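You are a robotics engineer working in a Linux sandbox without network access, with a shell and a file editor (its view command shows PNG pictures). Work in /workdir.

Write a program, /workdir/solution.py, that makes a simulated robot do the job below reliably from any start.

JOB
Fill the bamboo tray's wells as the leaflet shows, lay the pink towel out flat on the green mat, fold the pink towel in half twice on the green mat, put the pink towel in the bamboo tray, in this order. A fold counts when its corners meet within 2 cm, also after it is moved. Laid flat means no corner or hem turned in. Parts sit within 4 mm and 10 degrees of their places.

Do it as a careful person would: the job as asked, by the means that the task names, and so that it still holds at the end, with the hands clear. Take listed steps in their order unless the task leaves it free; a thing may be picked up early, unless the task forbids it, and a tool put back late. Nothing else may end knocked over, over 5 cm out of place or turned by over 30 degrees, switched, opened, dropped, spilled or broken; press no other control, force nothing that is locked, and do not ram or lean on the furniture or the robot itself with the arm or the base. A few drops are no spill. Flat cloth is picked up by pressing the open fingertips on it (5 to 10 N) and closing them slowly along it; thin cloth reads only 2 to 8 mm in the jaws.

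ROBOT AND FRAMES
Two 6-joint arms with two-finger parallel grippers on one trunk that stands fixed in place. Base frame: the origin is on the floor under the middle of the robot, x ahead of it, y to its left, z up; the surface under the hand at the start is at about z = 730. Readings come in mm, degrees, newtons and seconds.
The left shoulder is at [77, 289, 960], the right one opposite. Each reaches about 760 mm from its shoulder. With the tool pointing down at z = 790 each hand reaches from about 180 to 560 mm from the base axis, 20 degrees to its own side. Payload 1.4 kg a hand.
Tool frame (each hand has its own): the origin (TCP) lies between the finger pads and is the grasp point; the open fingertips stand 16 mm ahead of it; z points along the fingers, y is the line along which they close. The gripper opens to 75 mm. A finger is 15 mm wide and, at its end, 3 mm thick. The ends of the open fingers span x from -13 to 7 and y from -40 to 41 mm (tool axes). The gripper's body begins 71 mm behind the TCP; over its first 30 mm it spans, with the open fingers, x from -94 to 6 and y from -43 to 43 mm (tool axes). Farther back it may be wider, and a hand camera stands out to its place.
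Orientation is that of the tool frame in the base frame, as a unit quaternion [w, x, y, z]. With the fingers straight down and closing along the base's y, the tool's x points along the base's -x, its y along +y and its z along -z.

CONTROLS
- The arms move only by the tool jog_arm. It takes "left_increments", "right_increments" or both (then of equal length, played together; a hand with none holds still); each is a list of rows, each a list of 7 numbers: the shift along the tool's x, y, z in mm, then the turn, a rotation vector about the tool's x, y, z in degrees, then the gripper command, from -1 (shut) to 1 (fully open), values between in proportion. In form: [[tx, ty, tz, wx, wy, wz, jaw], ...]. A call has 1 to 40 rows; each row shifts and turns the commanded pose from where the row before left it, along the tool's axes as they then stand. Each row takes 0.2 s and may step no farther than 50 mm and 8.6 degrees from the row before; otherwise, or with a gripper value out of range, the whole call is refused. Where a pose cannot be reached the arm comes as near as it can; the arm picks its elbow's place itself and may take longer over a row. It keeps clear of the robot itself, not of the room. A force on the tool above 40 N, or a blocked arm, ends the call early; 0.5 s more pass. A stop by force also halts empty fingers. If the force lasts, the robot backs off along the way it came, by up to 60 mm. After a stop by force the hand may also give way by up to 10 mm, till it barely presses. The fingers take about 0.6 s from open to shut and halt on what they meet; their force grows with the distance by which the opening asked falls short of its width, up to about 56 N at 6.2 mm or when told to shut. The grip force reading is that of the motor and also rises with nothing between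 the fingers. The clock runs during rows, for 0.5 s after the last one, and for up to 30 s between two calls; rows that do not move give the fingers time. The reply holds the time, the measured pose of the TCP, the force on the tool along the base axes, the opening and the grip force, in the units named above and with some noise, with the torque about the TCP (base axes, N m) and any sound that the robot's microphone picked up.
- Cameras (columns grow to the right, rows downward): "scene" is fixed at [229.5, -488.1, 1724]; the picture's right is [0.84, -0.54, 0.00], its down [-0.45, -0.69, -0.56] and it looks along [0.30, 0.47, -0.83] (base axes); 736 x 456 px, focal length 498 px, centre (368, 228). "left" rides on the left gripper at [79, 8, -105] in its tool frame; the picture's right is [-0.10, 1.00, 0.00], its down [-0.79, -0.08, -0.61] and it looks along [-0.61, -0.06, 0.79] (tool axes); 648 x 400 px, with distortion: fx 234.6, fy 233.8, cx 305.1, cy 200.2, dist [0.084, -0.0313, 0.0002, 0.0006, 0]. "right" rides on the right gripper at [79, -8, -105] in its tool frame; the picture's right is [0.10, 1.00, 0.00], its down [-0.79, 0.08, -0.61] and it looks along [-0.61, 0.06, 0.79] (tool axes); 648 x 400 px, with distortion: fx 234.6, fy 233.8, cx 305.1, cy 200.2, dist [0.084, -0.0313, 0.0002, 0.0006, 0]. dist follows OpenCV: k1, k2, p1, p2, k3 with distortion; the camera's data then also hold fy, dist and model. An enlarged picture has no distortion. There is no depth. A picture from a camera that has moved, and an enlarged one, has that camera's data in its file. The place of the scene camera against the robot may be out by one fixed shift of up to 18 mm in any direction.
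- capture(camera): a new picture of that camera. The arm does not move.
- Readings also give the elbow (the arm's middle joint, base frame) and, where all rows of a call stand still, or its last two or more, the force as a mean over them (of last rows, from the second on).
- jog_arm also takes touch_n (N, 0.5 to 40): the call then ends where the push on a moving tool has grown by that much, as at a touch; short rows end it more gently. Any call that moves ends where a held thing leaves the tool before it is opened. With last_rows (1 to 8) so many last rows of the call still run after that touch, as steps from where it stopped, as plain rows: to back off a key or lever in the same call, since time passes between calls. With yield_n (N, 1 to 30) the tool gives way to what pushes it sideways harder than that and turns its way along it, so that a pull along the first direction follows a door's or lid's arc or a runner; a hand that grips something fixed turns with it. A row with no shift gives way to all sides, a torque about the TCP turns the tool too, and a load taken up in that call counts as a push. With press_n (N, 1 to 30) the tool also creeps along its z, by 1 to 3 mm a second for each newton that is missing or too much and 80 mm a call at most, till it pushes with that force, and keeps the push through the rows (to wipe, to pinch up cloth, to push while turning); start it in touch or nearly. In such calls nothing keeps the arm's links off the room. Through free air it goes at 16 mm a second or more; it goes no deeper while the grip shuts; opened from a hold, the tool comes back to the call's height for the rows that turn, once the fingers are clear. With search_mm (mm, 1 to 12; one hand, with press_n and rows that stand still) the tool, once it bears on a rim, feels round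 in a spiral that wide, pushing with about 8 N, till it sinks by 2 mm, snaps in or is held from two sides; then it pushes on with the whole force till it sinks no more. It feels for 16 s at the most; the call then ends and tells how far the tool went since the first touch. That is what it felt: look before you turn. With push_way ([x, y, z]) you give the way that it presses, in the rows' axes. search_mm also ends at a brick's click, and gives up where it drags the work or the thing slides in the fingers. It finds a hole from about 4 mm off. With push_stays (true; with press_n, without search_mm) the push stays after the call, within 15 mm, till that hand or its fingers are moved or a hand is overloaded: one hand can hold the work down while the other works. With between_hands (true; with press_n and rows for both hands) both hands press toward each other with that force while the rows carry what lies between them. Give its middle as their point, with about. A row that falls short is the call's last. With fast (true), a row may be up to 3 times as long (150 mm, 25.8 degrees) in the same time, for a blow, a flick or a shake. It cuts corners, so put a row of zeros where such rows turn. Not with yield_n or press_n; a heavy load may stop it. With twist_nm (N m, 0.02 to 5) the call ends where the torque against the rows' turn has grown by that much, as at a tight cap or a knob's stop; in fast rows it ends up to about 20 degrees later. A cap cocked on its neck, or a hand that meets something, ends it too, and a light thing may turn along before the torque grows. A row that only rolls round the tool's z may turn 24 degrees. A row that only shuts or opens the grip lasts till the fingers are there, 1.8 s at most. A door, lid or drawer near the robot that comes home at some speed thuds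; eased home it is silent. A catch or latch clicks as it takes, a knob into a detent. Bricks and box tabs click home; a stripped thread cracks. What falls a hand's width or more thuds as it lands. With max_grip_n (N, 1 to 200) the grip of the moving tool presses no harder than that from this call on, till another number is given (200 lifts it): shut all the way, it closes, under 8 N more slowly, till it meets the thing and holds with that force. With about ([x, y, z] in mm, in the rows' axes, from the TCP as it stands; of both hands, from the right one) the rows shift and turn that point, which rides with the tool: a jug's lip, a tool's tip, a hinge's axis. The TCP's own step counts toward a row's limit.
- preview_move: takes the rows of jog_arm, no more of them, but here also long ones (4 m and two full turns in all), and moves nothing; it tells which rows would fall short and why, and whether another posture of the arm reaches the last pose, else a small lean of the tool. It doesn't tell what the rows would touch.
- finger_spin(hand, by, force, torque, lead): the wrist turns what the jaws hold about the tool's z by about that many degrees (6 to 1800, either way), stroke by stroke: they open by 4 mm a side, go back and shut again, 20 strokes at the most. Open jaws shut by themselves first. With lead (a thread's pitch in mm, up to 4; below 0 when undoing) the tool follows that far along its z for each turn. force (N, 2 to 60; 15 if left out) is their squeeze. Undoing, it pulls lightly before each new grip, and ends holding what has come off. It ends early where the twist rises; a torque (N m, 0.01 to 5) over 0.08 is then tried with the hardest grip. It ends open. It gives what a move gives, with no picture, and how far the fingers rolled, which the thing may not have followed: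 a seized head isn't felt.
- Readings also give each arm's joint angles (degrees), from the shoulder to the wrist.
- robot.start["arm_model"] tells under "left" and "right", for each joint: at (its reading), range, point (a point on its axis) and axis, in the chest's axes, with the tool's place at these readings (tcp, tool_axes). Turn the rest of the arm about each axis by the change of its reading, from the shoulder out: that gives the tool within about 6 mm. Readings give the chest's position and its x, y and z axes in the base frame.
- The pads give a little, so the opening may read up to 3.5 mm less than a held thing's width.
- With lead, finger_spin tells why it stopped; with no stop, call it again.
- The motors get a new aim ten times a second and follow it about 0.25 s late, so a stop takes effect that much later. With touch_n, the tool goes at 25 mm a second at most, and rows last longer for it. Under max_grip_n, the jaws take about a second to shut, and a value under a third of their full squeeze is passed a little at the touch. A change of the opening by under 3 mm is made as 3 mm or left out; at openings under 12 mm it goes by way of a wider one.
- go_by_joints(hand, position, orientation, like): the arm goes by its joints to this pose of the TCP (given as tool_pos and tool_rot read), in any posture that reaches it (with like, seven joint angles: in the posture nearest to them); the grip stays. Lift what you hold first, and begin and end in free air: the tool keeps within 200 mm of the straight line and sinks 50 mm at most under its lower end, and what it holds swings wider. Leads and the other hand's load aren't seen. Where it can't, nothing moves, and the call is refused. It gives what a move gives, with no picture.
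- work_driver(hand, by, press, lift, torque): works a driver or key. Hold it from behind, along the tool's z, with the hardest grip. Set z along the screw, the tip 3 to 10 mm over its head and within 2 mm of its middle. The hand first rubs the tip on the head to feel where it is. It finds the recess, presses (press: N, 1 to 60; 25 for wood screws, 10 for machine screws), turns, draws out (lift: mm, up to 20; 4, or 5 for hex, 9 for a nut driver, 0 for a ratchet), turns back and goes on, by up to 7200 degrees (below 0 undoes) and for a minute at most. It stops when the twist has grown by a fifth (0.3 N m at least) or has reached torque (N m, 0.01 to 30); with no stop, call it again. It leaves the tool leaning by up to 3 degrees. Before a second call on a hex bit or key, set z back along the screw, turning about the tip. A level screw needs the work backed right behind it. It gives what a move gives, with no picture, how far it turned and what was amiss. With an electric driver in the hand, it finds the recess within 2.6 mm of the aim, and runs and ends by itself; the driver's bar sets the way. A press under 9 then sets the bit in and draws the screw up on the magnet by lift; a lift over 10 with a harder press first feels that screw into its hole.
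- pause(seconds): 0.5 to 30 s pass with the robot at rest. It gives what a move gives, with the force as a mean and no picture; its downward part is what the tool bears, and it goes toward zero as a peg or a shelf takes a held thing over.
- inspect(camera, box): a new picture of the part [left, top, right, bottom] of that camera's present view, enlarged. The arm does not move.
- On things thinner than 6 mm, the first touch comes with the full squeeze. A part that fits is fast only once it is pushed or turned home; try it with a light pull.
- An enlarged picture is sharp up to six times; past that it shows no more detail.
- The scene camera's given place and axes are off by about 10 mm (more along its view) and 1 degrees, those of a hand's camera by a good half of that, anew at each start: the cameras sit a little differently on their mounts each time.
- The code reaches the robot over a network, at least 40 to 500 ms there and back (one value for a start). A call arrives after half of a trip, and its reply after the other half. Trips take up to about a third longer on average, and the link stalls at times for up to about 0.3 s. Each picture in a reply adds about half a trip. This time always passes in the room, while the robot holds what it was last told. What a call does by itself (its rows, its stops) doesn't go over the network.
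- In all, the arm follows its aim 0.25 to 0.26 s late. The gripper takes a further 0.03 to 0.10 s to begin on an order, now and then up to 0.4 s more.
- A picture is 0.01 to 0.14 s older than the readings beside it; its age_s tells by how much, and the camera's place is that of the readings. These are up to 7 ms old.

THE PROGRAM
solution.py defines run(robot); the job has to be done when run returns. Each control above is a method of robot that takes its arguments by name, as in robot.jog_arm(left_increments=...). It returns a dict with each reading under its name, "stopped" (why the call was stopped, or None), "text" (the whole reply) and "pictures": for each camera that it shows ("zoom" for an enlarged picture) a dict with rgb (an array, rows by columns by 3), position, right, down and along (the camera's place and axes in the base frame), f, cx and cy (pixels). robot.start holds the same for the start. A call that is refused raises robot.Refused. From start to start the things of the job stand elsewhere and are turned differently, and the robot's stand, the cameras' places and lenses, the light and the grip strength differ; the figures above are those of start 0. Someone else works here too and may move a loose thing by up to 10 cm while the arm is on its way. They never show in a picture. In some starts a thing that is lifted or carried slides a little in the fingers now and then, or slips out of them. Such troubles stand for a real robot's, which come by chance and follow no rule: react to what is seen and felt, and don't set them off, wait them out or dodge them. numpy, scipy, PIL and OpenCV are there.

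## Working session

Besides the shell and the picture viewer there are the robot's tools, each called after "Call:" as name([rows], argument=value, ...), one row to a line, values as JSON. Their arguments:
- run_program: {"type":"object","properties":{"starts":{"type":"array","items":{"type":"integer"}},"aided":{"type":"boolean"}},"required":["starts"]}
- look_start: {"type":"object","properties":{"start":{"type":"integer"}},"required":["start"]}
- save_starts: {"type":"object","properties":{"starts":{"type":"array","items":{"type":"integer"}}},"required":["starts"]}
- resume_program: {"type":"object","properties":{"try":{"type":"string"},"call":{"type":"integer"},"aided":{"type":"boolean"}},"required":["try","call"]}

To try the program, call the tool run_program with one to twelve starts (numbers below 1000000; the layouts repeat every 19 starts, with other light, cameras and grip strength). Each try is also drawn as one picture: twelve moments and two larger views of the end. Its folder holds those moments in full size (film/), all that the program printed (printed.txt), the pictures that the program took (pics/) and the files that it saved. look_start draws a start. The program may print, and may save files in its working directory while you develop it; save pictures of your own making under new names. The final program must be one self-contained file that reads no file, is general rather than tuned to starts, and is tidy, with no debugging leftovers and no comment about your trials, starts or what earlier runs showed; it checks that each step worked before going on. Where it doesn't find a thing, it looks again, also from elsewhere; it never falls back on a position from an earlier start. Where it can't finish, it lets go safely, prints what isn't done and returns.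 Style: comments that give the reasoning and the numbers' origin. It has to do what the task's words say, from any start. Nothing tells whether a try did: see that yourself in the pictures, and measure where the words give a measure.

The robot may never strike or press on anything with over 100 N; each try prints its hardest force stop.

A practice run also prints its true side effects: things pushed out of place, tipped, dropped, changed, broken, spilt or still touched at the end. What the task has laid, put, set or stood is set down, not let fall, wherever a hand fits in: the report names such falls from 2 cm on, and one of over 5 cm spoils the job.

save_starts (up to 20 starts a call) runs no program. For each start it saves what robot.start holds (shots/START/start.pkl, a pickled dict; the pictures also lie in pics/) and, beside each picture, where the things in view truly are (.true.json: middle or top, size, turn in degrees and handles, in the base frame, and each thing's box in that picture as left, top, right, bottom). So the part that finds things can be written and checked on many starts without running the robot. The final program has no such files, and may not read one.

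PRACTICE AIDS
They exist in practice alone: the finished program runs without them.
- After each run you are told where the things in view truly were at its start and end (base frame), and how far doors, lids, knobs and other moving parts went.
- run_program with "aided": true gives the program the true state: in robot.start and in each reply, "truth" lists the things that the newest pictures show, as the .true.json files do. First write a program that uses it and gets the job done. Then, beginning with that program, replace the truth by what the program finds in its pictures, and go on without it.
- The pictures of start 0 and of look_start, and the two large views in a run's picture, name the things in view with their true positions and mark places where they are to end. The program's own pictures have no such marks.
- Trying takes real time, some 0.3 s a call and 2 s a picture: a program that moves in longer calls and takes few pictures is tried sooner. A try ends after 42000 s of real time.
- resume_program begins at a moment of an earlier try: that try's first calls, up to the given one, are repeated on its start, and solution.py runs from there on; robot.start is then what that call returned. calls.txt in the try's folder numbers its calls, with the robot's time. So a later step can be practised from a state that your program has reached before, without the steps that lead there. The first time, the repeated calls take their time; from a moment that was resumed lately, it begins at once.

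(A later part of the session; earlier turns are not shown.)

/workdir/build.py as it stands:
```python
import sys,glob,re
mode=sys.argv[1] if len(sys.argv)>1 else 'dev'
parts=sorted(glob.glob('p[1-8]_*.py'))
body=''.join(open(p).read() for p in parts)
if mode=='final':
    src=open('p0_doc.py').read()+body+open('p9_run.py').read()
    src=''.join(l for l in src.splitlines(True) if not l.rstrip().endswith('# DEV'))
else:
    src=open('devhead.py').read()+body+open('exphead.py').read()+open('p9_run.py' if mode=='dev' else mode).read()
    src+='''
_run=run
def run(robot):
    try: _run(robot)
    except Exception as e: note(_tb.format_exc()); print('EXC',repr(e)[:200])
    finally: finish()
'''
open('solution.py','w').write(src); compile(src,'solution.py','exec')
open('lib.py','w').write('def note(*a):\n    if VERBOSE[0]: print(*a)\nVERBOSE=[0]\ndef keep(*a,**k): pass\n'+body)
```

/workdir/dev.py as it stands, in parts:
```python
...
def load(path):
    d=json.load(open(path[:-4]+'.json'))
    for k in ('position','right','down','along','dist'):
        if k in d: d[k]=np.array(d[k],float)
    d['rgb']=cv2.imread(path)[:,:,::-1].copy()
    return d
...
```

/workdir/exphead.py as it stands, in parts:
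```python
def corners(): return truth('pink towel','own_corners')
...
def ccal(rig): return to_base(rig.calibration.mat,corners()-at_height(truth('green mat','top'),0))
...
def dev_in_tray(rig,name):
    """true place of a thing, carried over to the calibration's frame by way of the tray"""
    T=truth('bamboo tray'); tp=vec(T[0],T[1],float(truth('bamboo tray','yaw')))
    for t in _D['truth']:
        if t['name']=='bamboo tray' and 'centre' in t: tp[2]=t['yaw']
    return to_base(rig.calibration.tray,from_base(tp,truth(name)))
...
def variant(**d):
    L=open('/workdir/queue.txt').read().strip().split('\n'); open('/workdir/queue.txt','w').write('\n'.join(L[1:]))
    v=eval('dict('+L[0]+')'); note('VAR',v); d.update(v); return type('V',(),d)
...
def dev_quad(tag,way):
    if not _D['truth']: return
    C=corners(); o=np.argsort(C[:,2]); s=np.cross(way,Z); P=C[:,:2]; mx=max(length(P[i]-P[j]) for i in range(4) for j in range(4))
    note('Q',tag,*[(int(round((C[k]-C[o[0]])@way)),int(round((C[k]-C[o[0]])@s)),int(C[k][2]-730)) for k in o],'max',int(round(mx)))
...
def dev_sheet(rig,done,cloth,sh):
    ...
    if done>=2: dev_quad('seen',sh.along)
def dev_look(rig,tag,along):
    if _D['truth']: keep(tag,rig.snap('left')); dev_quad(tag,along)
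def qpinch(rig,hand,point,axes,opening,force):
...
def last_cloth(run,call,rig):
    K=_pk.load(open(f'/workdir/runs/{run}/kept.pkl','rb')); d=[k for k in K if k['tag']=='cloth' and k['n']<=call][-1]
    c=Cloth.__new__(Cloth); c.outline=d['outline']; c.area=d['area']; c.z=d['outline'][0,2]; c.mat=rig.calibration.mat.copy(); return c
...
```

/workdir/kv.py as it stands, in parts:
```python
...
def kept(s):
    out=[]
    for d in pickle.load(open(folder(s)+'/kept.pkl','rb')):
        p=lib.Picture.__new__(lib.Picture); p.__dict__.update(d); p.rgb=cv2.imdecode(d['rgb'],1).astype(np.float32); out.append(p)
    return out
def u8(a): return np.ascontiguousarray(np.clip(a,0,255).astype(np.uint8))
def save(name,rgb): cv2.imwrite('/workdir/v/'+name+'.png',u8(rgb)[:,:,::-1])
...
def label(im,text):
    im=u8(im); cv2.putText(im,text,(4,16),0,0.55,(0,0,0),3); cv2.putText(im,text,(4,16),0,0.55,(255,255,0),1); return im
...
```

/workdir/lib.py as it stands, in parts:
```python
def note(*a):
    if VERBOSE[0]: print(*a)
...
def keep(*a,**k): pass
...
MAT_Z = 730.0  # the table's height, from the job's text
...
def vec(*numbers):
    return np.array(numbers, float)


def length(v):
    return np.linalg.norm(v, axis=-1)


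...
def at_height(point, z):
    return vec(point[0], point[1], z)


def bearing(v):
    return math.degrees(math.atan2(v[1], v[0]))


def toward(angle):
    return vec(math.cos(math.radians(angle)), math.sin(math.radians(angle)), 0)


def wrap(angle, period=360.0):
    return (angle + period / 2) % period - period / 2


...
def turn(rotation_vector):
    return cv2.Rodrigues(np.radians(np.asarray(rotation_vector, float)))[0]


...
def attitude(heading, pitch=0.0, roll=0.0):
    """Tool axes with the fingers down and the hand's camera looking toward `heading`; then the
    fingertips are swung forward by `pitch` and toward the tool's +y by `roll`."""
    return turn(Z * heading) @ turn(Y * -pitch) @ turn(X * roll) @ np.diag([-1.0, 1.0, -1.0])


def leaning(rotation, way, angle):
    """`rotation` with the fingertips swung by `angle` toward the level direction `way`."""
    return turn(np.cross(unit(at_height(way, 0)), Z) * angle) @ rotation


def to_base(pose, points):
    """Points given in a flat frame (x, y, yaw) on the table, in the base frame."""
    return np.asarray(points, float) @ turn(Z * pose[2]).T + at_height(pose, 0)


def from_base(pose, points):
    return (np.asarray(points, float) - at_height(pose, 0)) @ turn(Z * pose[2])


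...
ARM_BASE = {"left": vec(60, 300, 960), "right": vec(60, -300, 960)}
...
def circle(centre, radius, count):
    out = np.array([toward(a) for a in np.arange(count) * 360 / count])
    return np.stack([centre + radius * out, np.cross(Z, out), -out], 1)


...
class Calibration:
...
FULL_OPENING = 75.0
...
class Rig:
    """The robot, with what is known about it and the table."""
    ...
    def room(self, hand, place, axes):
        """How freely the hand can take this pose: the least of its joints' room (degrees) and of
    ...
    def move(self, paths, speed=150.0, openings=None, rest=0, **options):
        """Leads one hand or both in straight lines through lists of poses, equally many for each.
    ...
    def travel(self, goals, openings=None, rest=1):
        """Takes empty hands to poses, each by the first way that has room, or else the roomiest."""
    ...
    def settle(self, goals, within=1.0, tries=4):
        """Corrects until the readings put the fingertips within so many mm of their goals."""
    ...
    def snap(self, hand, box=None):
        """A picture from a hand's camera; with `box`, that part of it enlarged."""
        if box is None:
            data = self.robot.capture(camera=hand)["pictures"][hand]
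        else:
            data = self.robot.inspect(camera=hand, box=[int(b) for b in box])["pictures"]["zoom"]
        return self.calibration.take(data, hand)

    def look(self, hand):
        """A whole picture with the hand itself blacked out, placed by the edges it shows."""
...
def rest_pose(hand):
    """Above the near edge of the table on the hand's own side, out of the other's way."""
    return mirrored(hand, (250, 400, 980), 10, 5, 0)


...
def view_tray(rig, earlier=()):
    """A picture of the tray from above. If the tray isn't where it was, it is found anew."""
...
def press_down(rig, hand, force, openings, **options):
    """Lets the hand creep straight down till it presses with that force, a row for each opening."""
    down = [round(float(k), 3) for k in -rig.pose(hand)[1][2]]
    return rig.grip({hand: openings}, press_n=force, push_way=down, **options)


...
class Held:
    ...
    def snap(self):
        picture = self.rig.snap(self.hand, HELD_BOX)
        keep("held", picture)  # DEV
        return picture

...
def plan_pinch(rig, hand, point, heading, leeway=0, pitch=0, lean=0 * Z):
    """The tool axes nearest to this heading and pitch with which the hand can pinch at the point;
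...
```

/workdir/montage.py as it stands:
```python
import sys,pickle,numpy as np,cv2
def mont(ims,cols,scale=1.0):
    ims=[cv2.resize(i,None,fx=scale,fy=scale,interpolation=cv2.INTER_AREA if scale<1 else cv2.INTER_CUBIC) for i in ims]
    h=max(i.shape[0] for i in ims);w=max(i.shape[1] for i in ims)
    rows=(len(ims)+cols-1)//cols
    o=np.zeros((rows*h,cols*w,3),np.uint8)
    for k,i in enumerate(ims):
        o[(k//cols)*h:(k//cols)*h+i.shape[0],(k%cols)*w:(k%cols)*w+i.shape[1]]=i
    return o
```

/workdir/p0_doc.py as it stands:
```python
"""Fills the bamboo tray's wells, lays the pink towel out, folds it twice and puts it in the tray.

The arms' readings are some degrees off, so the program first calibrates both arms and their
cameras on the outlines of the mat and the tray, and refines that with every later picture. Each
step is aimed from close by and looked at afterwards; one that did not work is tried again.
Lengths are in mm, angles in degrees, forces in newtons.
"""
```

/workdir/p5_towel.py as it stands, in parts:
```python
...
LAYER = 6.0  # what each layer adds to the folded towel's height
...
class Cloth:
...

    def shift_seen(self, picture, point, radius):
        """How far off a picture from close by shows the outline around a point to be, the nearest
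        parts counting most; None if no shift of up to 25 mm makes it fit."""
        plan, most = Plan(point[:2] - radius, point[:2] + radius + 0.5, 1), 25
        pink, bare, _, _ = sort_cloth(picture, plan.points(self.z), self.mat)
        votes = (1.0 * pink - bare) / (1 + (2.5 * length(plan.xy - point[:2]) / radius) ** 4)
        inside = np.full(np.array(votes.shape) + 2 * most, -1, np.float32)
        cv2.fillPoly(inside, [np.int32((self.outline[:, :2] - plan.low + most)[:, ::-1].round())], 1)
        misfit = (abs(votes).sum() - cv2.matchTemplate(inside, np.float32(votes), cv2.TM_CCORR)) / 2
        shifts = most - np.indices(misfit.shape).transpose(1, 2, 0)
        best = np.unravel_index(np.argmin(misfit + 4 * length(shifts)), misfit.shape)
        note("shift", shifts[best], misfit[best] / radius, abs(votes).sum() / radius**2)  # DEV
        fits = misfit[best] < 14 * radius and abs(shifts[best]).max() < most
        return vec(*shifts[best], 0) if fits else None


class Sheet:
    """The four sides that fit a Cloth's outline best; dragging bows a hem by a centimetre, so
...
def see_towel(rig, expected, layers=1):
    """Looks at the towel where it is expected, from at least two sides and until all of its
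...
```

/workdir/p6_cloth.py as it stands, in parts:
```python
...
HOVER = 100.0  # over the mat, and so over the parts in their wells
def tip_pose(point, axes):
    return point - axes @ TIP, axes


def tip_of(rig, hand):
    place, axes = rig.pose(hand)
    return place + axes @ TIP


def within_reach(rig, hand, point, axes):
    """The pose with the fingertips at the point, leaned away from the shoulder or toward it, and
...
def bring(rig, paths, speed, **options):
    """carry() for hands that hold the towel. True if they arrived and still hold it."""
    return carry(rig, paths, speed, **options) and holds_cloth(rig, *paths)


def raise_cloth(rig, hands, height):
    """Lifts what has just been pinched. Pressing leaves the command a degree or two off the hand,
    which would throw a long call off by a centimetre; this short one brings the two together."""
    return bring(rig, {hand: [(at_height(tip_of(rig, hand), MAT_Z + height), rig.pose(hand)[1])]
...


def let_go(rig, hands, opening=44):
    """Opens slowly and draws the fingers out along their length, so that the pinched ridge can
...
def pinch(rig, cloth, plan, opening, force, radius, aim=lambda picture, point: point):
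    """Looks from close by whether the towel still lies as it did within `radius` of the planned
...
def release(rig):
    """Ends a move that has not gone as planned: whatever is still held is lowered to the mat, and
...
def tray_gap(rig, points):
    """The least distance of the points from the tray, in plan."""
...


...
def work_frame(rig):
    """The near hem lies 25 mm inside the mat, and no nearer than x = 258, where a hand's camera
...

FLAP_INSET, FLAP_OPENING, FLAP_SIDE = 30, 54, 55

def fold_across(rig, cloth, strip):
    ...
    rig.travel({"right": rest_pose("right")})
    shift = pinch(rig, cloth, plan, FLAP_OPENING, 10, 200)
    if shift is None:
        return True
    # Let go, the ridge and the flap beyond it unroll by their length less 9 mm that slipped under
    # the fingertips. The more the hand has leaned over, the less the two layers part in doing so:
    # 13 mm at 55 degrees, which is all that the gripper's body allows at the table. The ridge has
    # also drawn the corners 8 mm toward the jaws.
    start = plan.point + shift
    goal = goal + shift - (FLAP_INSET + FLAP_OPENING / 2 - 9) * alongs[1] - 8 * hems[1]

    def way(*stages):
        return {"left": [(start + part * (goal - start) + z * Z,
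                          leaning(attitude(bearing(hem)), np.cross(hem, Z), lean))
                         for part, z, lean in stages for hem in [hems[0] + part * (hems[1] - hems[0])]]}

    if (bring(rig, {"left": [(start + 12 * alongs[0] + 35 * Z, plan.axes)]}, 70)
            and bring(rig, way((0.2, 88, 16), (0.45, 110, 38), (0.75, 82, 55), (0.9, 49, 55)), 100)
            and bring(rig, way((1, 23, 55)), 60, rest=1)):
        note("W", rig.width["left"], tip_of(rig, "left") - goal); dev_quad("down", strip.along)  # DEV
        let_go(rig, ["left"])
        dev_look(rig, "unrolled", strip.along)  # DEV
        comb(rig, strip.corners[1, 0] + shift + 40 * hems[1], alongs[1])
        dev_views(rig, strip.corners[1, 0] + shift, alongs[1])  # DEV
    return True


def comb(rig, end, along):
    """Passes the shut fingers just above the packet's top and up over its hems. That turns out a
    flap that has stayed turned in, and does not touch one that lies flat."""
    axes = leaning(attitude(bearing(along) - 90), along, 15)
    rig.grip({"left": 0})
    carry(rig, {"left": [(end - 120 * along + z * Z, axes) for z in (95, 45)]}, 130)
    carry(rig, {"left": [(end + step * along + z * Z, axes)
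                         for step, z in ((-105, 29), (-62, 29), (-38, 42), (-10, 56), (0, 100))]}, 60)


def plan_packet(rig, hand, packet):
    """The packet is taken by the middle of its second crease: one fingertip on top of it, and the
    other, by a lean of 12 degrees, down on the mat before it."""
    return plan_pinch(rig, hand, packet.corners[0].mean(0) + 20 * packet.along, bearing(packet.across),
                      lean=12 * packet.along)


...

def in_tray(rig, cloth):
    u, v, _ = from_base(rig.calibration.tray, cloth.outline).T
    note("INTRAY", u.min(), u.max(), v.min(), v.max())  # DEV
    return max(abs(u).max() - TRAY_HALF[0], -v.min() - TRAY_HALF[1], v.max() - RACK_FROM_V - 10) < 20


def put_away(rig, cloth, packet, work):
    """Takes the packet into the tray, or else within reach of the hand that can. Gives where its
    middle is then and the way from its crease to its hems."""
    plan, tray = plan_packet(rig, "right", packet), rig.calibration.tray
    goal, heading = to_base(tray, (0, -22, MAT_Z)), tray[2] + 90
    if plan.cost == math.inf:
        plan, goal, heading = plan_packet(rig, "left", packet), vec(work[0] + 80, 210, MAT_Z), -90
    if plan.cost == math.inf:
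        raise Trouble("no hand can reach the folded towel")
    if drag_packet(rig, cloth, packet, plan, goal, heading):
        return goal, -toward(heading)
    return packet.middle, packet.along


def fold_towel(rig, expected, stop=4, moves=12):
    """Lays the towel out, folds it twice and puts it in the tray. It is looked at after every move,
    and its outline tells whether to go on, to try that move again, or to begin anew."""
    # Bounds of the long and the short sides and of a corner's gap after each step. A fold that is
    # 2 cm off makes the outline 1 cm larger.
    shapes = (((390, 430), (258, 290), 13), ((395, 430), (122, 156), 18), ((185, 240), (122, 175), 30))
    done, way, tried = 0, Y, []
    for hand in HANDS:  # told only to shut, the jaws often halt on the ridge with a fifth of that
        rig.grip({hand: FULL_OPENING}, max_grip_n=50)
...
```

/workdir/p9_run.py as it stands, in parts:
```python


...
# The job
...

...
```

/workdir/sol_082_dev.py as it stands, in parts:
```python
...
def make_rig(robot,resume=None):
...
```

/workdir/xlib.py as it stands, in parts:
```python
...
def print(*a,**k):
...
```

```bash
cd /workdir; ./last 3 'VAR| Q |HANG|MID|PINCH|Error|Trouble' 200 | sed 's/array//g'; cat > t43.py <<'E'
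from kv import *
rs=sorted(glob.glob('/workdir/runs/*'))[-int(sys.argv[1]):]; tags=sys.argv[2].split(','); ims=[]
box=[int(x) for x in sys.argv[3].split(',')] if len(sys.argv)>3 else (130,0,480,300); sc=float(sys.argv[4]) if len(sys.argv)>4 else .85
for r in rs:
    K=kept(r.split('/')[-1])
    for t in tags:
        p=[p for p in K if p.tag==t]
        ims.append(label(cv2.resize(u8(p[-1].rgb[box[1]:box[3],box[0]:box[2]]) if p else np.zeros((box[3]-box[1],box[2]-box[0],3),np.uint8),None,fx=sc,fy=sc,interpolation=cv2.INTER_AREA),r[-11:-7]+t))
save('a',mont(ims,len(tags)))
E
python t43.py 3 above,shut,hang,end
```

```text
== 086_start7
#0 0s VAR {'inset': 27}
#284 0s Q before (0, 0, 3) (0, -11, 7) (27, 0, 16) (12, 2, 21) max 29
#292 482s PINCH left pressed [ 0.6 -0.6  6.7] w 65.5  c3[-61.   2.   3.] c2[-58.  15.  20.]
#294 486s PINCH left shut [ -1.  -11.5   8.1] w 10.5  c3[-42.  28.   3.] c1[-36.  43.  18.]
#294 486s Q shut (0, 0, 3) (-2, -11, 19) (15, 6, 18) (-19, -12, 52) max 39
#297 492s HANG 9.0 [([22., 45.,  4.]), ([25., 57.,  9.]), ([45., 41., 11.]), ([-0., 55., 42.])]
#298 497s Q set down (0, 0, 14) (-1, -12, 31) (17, 6, 32) (-24, -13, 64) max 45
#302 503s Q free (0, 0, 3) (8, -10, 5) (26, -7, 12) (13, -6, 18) max 26
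== 087_start7
#0 0s VAR {'inset': 32, 'opening': 74}
#284 0s Q before (0, 0, 3) (0, -11, 7) (27, 0, 16) (12, 2, 21) max 29
#292 482s PINCH left pressed [-0.1 -1.   7.8] w 74.5  c3[-61.   8.   3.] c2[-59.  20.  21.]
#294 486s PINCH left shut [ -2.9 -11.7   9.7] w 12.9  c3[-46.  32.   8.] c1[-44.  42.  27.]
#294 486s Q shut (0, 0, 8) (-6, -16, 28) (10, 2, 27) (-9, -5, 47) max 24
#297 492s HANG 11.3 [([35., 45.,  0.]), ([20., 66., 12.]), ([40., 47., 12.]), ([20., 54., 34.])]
#298 497s Q set down (0, 0, 20) (-13, -21, 43) (5, -1, 38) (-16, -10, 57) max 27
#302 504s Q free (0, 0, 3) (6, -4, 7) (25, 0, 14) (14, 1, 18) max 25
== 088_start7
#0 0s VAR {'inset': 14, 'opening': 44, 'lean': 18}
#284 0s Q before (0, 0, 3) (0, -11, 7) (27, 0, 16) (12, 2, 21) max 29
#291 481s PINCH left pressed [-0.8  0.4  7.3] w 43.7  c2[-57.  -0.  22.] c3[-60. -12.   3.]
#293 484s PINCH left shut [-3.5 -8.5 11.2] w 5.9  c2[-50.  15.  32.] c3[-58.   2.   3.]
#293 484s Q shut (0, 0, 3) (0, -11, 7) (24, 5, 27) (14, 8, 32) max 29
#296 490s HANG 5.5 [([ -20.,   82., -163.]), ([ 31.,  63., -26.]), ([29., 57.,  2.]), ([ 4., 59., 12.])]
#297 495s Q set down (0, 0, 18) (114, -9, 3) (147, 5, 25) (143, 10, 34) max 147
#301 501s Q free (0, 0, 16) (116, -10, 3) (153, 2, 6) (151, 5, 11) max 153
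```

View /workdir/v/a.png

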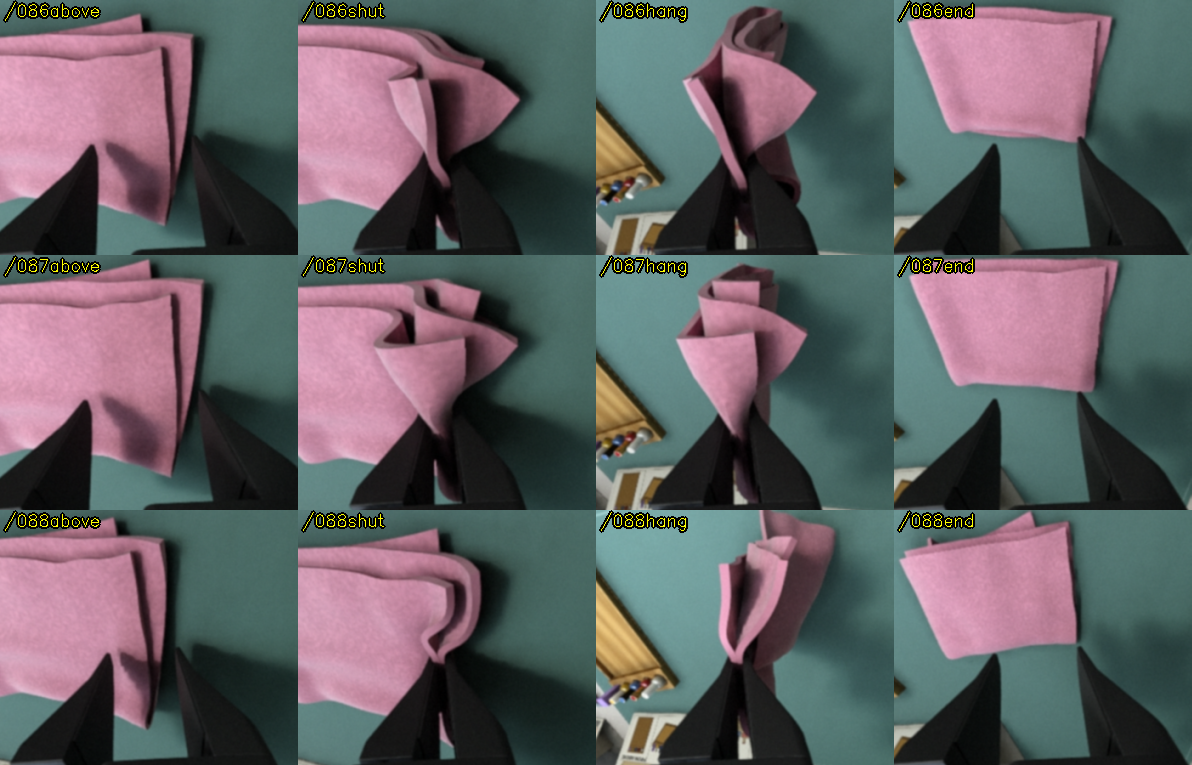

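```bash
cd /workdir; grep -l 'wipe\|press_n' exp*.py | head; cat > t44.py <<'E'
from lib import *
import pickle
st=pickle.load(open('runs/082_start7/states.pkl','rb'))[283]
rig=Rig.__new__(Rig); rig.calibration=Calibration.__new__(Calibration); rig.calibration.__dict__.update(st.pop('cal')); rig.__dict__.update(st)
rig.calibration.state[:]*=0; rig.calibration.state[39:42]=(450,-355,-90); rig.leaflet=None
for name,al in (('hems -x',-X),('hems +y',Y),('hems -x-y',toward(-135)),('hems -x+y',toward(150))):
  print(name)
  for x in (300,340,380,420):
    row=[]
    for y in range(-50,260,25):
        c=min(plan_pinch(rig,'right',vec(x,y,730),bearing(al)+s*90,lean=-12*al).cost for s in(1,-1)); row.append('  -' if c==math.inf else f'{c:3.0f}')
    print(x,*row)
E
python t44.py; grep -h -B2 -A8 'wipe' exp_pat.py exp_w*.py 2>/dev/null | head -30
```

```text
hems -x
300   0   0   0   0   0   0   0   0   5  10  15  20  25
340   0   0   0   0   0   0   0   0  10  15  20  25  30
380   0   0   0   0   0   0   0   5  15  20  25  30  35
420   0   0   0   0   0   0  10  15  20  25  30  35   -
hems +y
300   0   0   0   0   0   5   -   -   -   -   -   -   -
340   0   0   0   0   5  10  20  30  20   -   -   -   -
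380   0   0   0   5  10  20  25  35   -   -   -   -   -
420   0   5  10  15  20  25  35   -   -   -   -   -   -
hems -x-y
300   0   0   0   0   0   0   0   0   0   0   0   0  15
340   0   0   0   0   0   0   0   0   0   0   0  20   -
380   0   0   0   0   0   0   0   0   0   0   -   -   -
420   0   0   0   0   0   0   0   0   -   -   -   -   -
hems -x+y
300   0   0   0   0   0   0   0   5  10  15  20  25  30
340   0   0   0   0   0   0   5  10  15  20  25  30  35
380   0   0   0   0   0   5  10  15  20  25  30  35   -
420   0   0   0   0   5  10  15  20  25  30  30  35   -
```

```bash
cd /workdir && python - <<'E'
s=open('p6_cloth.py').read()
old=s[s.index('def plan_packet'):s.index('def in_tray')]
new='''def slide_packet(rig, packet, work):
    """The left hand presses its open fingertips on the packet and slides it toward the right hand,
    turning it till its hems face that arm. Cloth clings to cloth more than to the mat, so the
    layers move as one."""
    first = bearing(packet.along)
    turned = wrap(-135 - first)
    for y in range(130, 300, 15):
        stages = [(packet.middle + part * (vec(work[0] + 150, y, MAT_Z) - packet.middle), part * turned)
                  for part in np.linspace(0, 1, 7)]
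        if tray_gap(rig, np.vstack([circle(place, 130, 16)[:, 0] for place, _ in stages])) > 5:
            break

    def poses(heading, z):
        return [tip_pose(place + z * Z, attitude(heading + angle)) for place, angle in stages]

    heading = max(range(-180, 180, 15), key=lambda h: min(rig.room("left", *pose) for pose in poses(h, 15)))
    rig.travel({"left": poses(heading, HOVER)[0], "right": rest_pose("right")}, {"left": FULL_OPENING})
    rig.move({"left": poses(heading, 4 * LAYER + 10)[:1]}, 120)
    press_down(rig, "left", 3, [FULL_OPENING] * 8)
    note("SLIDE", stages[-1], heading, tip_of(rig, "left"))  # DEV
    rig.move({"left": poses(heading, tip_of(rig, "left")[2] - MAT_Z)[1:]}, 140, press_n=3)
    note("SLID", tip_of(rig, "left"), rig.reply["left_ft_force"])  # DEV
    rig.shift({"left": 90 * Z}, 120)
    return stages[-1][0], toward(first + turned)


def plan_packet(rig, packet):
    """The packet is taken by its four hems, which keeps its corners together; by its crease it
    would fan open. One fingertip bears on top of it and the other, by a lean of 12 degrees, on the
    mat 5 mm before the hems. Gives the pinch, and the headings of the packet, hems first, as it
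    lies and as it is to lie in the tray; they count on from each other the way the wrist can turn."""
    point, tray, options = packet.corners[1].mean(0) - 32 * packet.along, rig.calibration.tray, []
    for side, end in itertools.product((90, -90), (90, -90)):
        plans, headings = [], []
        for at, angle in ((point, bearing(packet.along)), (to_base(tray, (0, -26, 0)), tray[2] + end)):
            plans.append(plan_pinch(rig, "right", at, angle + side, lean=-12 * toward(angle)))
            radial = bearing(at - ARM_BASE["right"])
            headings.append(radial + wrap(angle + side - radial) - side)
        # The crease, which is let down first, had better hang at the end away from the parts.
        options.append((plans[0].cost + min(plans[1].cost, 60) / 2 + 20 * (end < 0), plans[0], side, *headings))
    return min(options, key=lambda option: option[0])[1:]


def carry_packet(rig, cloth, packet, plan, side, first, last):
    """Lifts the packet till it hangs clear of the parts, and lays it into the tray crease first."""
    def stage(crease, heading, ahead, z):
        return (at_height(crease + ahead * toward(heading), MAT_Z + z),
                leaning(attitude(heading + side), -toward(heading), 12))

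    # Four layers in a ridge read 11 to 13 mm; with less, the lowest has been left behind.
    rig.travel({"left": rest_pose("left")})
    if pinch(rig, cloth, plan, 74, 8, 200) is None or rig.width["right"] < 9 or not raise_cloth(rig, ["right"], 35):
        return packet.middle, packet.along
    # The middle of the tray's floor is at v = -26. The fingertips end 155 mm from the crease.
    goal = to_base(rig.calibration.tray, (0, -26, MAT_Z))
    start, end = packet.corners[0].mean(0), goal - 106 * toward(last)
    way = [stage(start, first, 140, 90), stage(start, first, 90, 155), stage(start, first, 50, 215)]
    way += [stage(start + part * (end - start), first + part * (last - first), 50 * (1 - part), 240)
            for part in (0.2, 0.4, 0.6, 0.8, 1)]
    if (bring(rig, {"right": way}, 130, rest=3)
            and bring(rig, {"right": [stage(end, last, ahead, z) for ahead, z in
                                      ((10, 175), (40, 140), (85, 105), (133, 60), (155, 27))]}, 100, rest=1)):
        note("W", rig.width["right"])  # DEV
        let_go(rig, ["right"], 54)
        dev_look(rig, "free", toward(last), "right")  # DEV
    return goal, toward(last)


'''
s=s.replace(old,new)
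old=s[s.index('def put_away'):s.index('def fold_towel')]
new='''def put_away(rig, cloth, packet, work):
    """Takes the packet into the tray, or else within reach of the hand that can. Gives where its
    middle is then, and the way from its crease to its hems."""
    plan, *headings = plan_packet(rig, packet)
    note("PUT", plan.cost, *headings)  # DEV
    if plan.cost > 15:
        return slide_packet(rig, packet, work)
    return carry_packet(rig, cloth, packet, plan, *headings)


'''
s=s.replace(old,new)
# flip with a look at the lower end
old=s[s.index('    start = plan.point + shift\n'):s.index('def comb')]
new='''    start = plan.point + shift
    goal = goal - (FLAP_INSET + FLAP_OPENING / 2 - 7) * alongs[1] - 3 * hems[1]

    def way(goal, *stages):
        return {"left": [(start + part * (goal - start) + z * Z,
                          leaning(attitude(bearing(hem)), np.cross(hem, Z), lean))
                         for part, z, lean in stages for hem in [hems[0] + part * (hems[1] - hems[0])]]}

    # The pinch and the turning shove the strip about by a centimetre or two, so its left end is
    # looked at again when the hand is nearly there.
    shift = shift - 8 * hems[1] - 8 * alongs[1]
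    if not (bring(rig, {"left": [(start + 12 * alongs[0] + 35 * Z, plan.axes)]}, 70)
            and bring(rig, way(goal + shift, (0.2, 88, 16), (0.45, 110, 38), (0.75, 82, 55), (0.9, 52, 55), (0.99, 36, 55)),
                      100, rest=2)):
        return True
    seen = cloth.shift_seen(rig.look("left"), strip.corners[1, 0] + shift, 50, shift)
    dev_end(rig, strip, cloth, shift, seen)  # DEV
    shift = shift if seen is None else seen
    if bring(rig, way(goal + shift, (1, 23, 55)), 40, rest=1):
        rig.settle({"left": within_reach(rig, "left", *way(goal + shift, (1, 23, 55))["left"][0])}, 2, 2)
        note("W", rig.width["left"], tip_of(rig, "left") - goal - shift); dev_look(rig, "down", strip.along)  # DEV
        let_go(rig, ["left"])
        dev_look(rig, "unrolled", strip.along)  # DEV
        comb(rig, strip.corners[1, 0] + shift + 45 * hems[1], alongs[1])
    return True


'''
s=s.replace(old,new)
s=s.replace("FLAP_INSET, FLAP_OPENING, FLAP_SIDE = 30, 54, 55","FLAP_INSET, FLAP_OPENING, FLAP_SIDE = 32, 52, 55")
open('p6_cloth.py','w').write(s)
s=open('p5_towel.py').read()
s=s.replace("def shift_seen(self, picture, point, radius):","def shift_seen(self, picture, point, radius, expected=0 * Z):")
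s=s.replace("None if no shift of up to 25 mm makes it fit.","None if no shift within 25 mm of the expected one makes it fit.")
s=s.replace("np.int32((self.outline[:, :2] - plan.low + most)","np.int32(((self.outline + expected)[:, :2] - plan.low + most)")
s=s.replace("np.argmin(misfit + 4 * length(shifts))","np.argmin(misfit + min(4, radius / 20) * length(shifts))")
s=s.replace("return vec(*shifts[best], 0) if fits else None","return vec(*shifts[best], 0) + expected if fits else None")
open('p5_towel.py','w').write(s)
s=open('exphead.py').read()
s=s.replace('''def dev_look(rig,tag,along):
    if _D['truth']: keep(tag,rig.snap('left')); dev_quad(tag,along)''','''def dev_look(rig,tag,along,hand='left'):
    if _D['truth']: keep(tag,rig.snap(hand),tip=tip_of(rig,hand),width=rig.width[hand]); dev_quad(tag,along)
def dev_end(rig,strip,cloth,shift,seen):
    if not _D['truth']: return
    C=ccal(rig); k=np.argmin(C[:,2]); A=np.stack([strip.along,strip.across]).T; _KEPT[-1].update(tag='end',tip=tip_of(rig,'left'),width=rig.width['left'])
    note('END','guess',shift@A,'seen',None if seen is None else seen@A,'true',[((C[k]-strip.corners[1,0])@A).round() for k in np.argsort(C[:,2])[:2]])''')
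open('exphead.py','w').write(s)
E
cat > exp_put.py <<'E'
def run(robot):
    V=variant(run='082_start7',call=283)
    rig=make_rig(robot,(V.run,V.call)); cloth=last_cloth(V.run,V.call,rig); packet=Sheet(cloth,Y); work=work_frame(rig)
    for k in range(3):
        middle,way=put_away(rig,cloth,packet,work); release(rig)
        cloth=see_towel(rig,circle(middle,130,12)[:,0],4); packet=Sheet(cloth,way); dev_sheet(rig,3,cloth,packet)
        if in_tray(rig,cloth): break
    keep('tray',view_tray(rig)); note('MID',from_base(rig.calibration.tray,dev_in_tray(rig,'pink towel')))
E
grep -n 'def circle' -A6 p*.py | head -9; python build.py exp_put.py; printf '\n' > queue.txt
```

```text
p2_see.py:212:def circle(centre, radius, count):
p2_see.py-213-    out = np.array([toward(a) for a in np.arange(count) * 360 / count])
p2_see.py-214-    return np.stack([centre + radius * out, np.cross(Z, out), -out], 1)
p2_see.py-215-
p2_see.py-216-
p2_see.py-217-def mat_outline():
p2_see.py-218-    u, v = MAT_HALF
```

Call:
resume_program(try="082_start7", call=283, aided=true)

```text
start 7: the program ran to its end; ended at 557 s after 34 calls; force stops 0; side effects: none; picture: runs/089_start7/film.png
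truly, at the start (base frame, mm): base coat bottle middle [501.0, -246.0, 772.0], turned -76.0 degrees; colour coat bottle middle [426.0, -213.0, 772.0], turned -76.0 degrees; gloss coat bottle middle [351.0, -181.0, 772.0], turned -76.0 degrees; nail oil bottle middle [481.0, -148.0, 772.0], turned -76.0 degrees; sanding block middle [370.0, -277.0, 772.0], turned -76.0 degrees; pink towel middle [501.0, 299.0, 754.0], its own corners [[580.0, 365.0, 733.0], [453.0, 321.0, 733.0], [381.0, 274.0, 733.0], [647.0, 277.0, 737.0]], 26% lying open; green mat top [560.0, 65.0, 730.0], turned 90.0 degrees; bamboo tray top [429.0, -213.0, 735.0], turned -76.0 degrees; swatch stick middle [524.0, -468.0, 748.0], turned 89.0 degrees; swatch stick middle [558.0, -468.0, 748.0], turned 90.0 degrees; swatch stick middle [591.0, -468.0, 748.0], turned 91.0 degrees; bamboo tray middle [455.0, -206.0, 743.0], turned -76.0 degrees; stick rest middle [610.0, -470.0, 737.0], turned -90.0 degrees; swatch stick middle [629.0, -468.0, 748.0], turned 89.0 degrees; fan stand middle [575.0, -685.0, 762.0], turned -90.0 degrees
truly, at the end (base frame, mm): base coat bottle middle [568.0, -97.0, 775.0], turned -76.0 degrees; colour coat bottle middle [579.0, -135.0, 775.0], turned -76.0 degrees; gloss coat bottle middle [588.0, -175.0, 775.0], turned -76.0 degrees; nail oil bottle middle [598.0, -212.0, 775.0], turned -76.0 degrees; sanding block middle [606.0, -249.0, 775.0], turned -75.0 degrees; pink towel middle [426.0, -215.0, 751.0], its own corners [[490.0, -126.0, 738.0], [520.0, -137.0, 738.0], [504.0, -139.0, 749.0], [500.0, -200.0, 738.0]], 26% lying open; green mat top [560.0, 65.0, 730.0], turned 90.0 degrees; bamboo tray top [430.0, -213.0, 735.0], turned -76.0 degrees; bamboo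 tray middle [455.0, -206.0, 743.0], turned -76.0 degrees; swatch stick middle [524.0, -468.0, 748.0], turned 89.0 degrees; swatch stick middle [558.0, -468.0, 748.0], turned 90.0 degrees; swatch stick middle [591.0, -468.0, 748.0], turned 91.0 degrees
```

```bash
cd /workdir; ./last 1 'VAR| Q |HANG|MID|PINCH|Error|Trouble|SLI|PUT|SHEET|INTRAY| W |reach' 160 | sed 's/array//g'; python kv.py $(ls runs | tail -1) cloth,shut,free,tray 3 420
```

```text
== 089_start7
#0 0s VAR {}
#283 0s PUT inf 90 86.5 15.2
#286 479s SLIDE (([426.6, 130. , 730. ]), np.float64(138.4769976546546)) -90 [386.7 261.1 754.9]
#287 485s SLID [417.9 131.7 744.9] [-0.6, 2.8, 5.2]
#292 494s SHEET 3 area 30 L [225. 204.] W [144. 139.] gaps [9. 7. 9. 4.] wav 3.2 mid [419. 127.] dir -148
#292 494s Q seen (0, 0, 3) (0, -12, 7) (27, -1, 15) (10, 0, 21) max 28
#292 494s INTRAY -419.5 -234.7 -61.0 174.7
#292 494s PUT 0.0 90 -148.3 15.0
#301 512s PINCH right pressed [-1.6 -1.4  8.2] w 74.9  c3[62. -7.  3.] c2[ 62. -17.  21.]
#303 520s PINCH right shut [11.  12.  10.5] w 10.9  c1[ 48. -35.  19.] c3[ 51. -32.   7.]
#307 537s W 9.0
#311 544s Q free (0, 0, 8) (26, 18, 8) (-9, 74, 8) (10, 16, 19) max 75
#315 552s SHEET 3 area 30 L [208. 217.] W [156. 126.] gaps [12. 13. 13.  7.] wav 10.5 mid [ 429. -206.] dir 15
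#315 552s Q seen (0, 0, 8) (26, 18, 8) (-9, 74, 8) (10, 16, 19) max 75
#315 552s INTRAY -76.2 74.5 -131.6 87.2
#317 557s MID [  1.7 -30.3 751. ]
```

View /workdir/v/a.png

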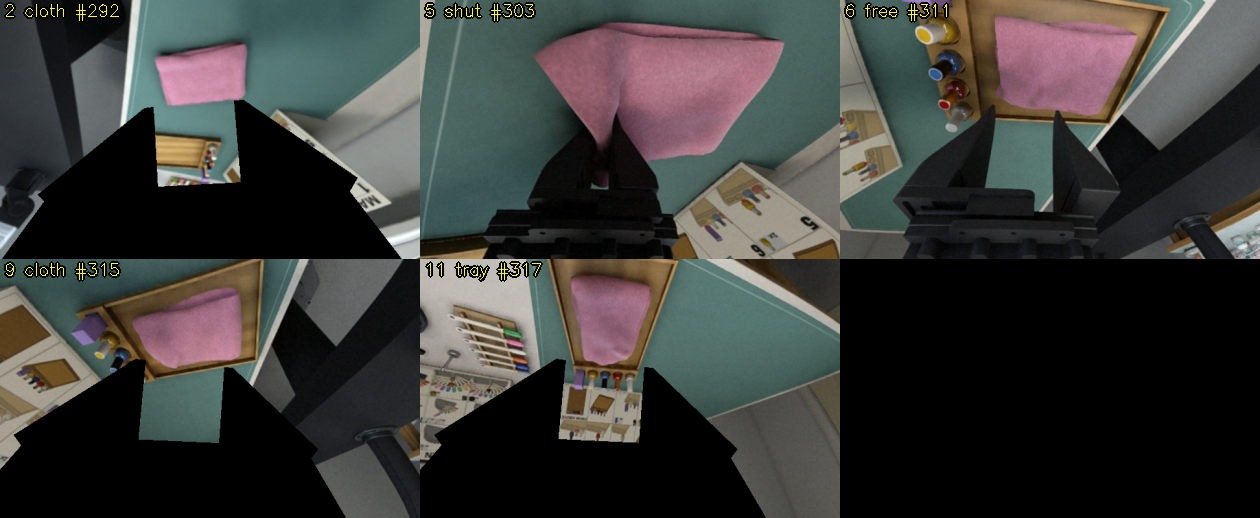

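```bash
cd /workdir && wc -l p*.py && cat build.py
```

```text
     7 p0_doc.py
   144 p1_base.py
   487 p2_see.py
   380 p3_move.py
   494 p4_parts.py
   170 p5_towel.py
   502 p6_cloth.py
    26 p9_run.py
    14 ps.py
  2224 total
import sys,glob,re
mode=sys.argv[1] if len(sys.argv)>1 else 'dev'
parts=sorted(glob.glob('p[1-8]_*.py'))
body=''.join(open(p).read() for p in parts)
if mode=='final':
    src=open('p0_doc.py').read()+body+open('p9_run.py').read()
    src=''.join(l for l in src.splitlines(True) if not l.rstrip().endswith('# DEV'))
else:
    src=open('devhead.py').read()+body+open('exphead.py').read()+open('p9_run.py' if mode=='dev' else mode).read()
    src+='''
_run=run
def run(robot):
    try: _run(robot)
    except Exception as e: note(_tb.format_exc()); print('EXC',repr(e)[:200])
    finally: finish()
'''
open('solution.py','w').write(src); compile(src,'solution.py','exec')
open('lib.py','w').write('def note(*a):\n    if VERBOSE[0]: print(*a)\nVERBOSE=[0]\ndef keep(*a,**k): pass\n'+body)
```

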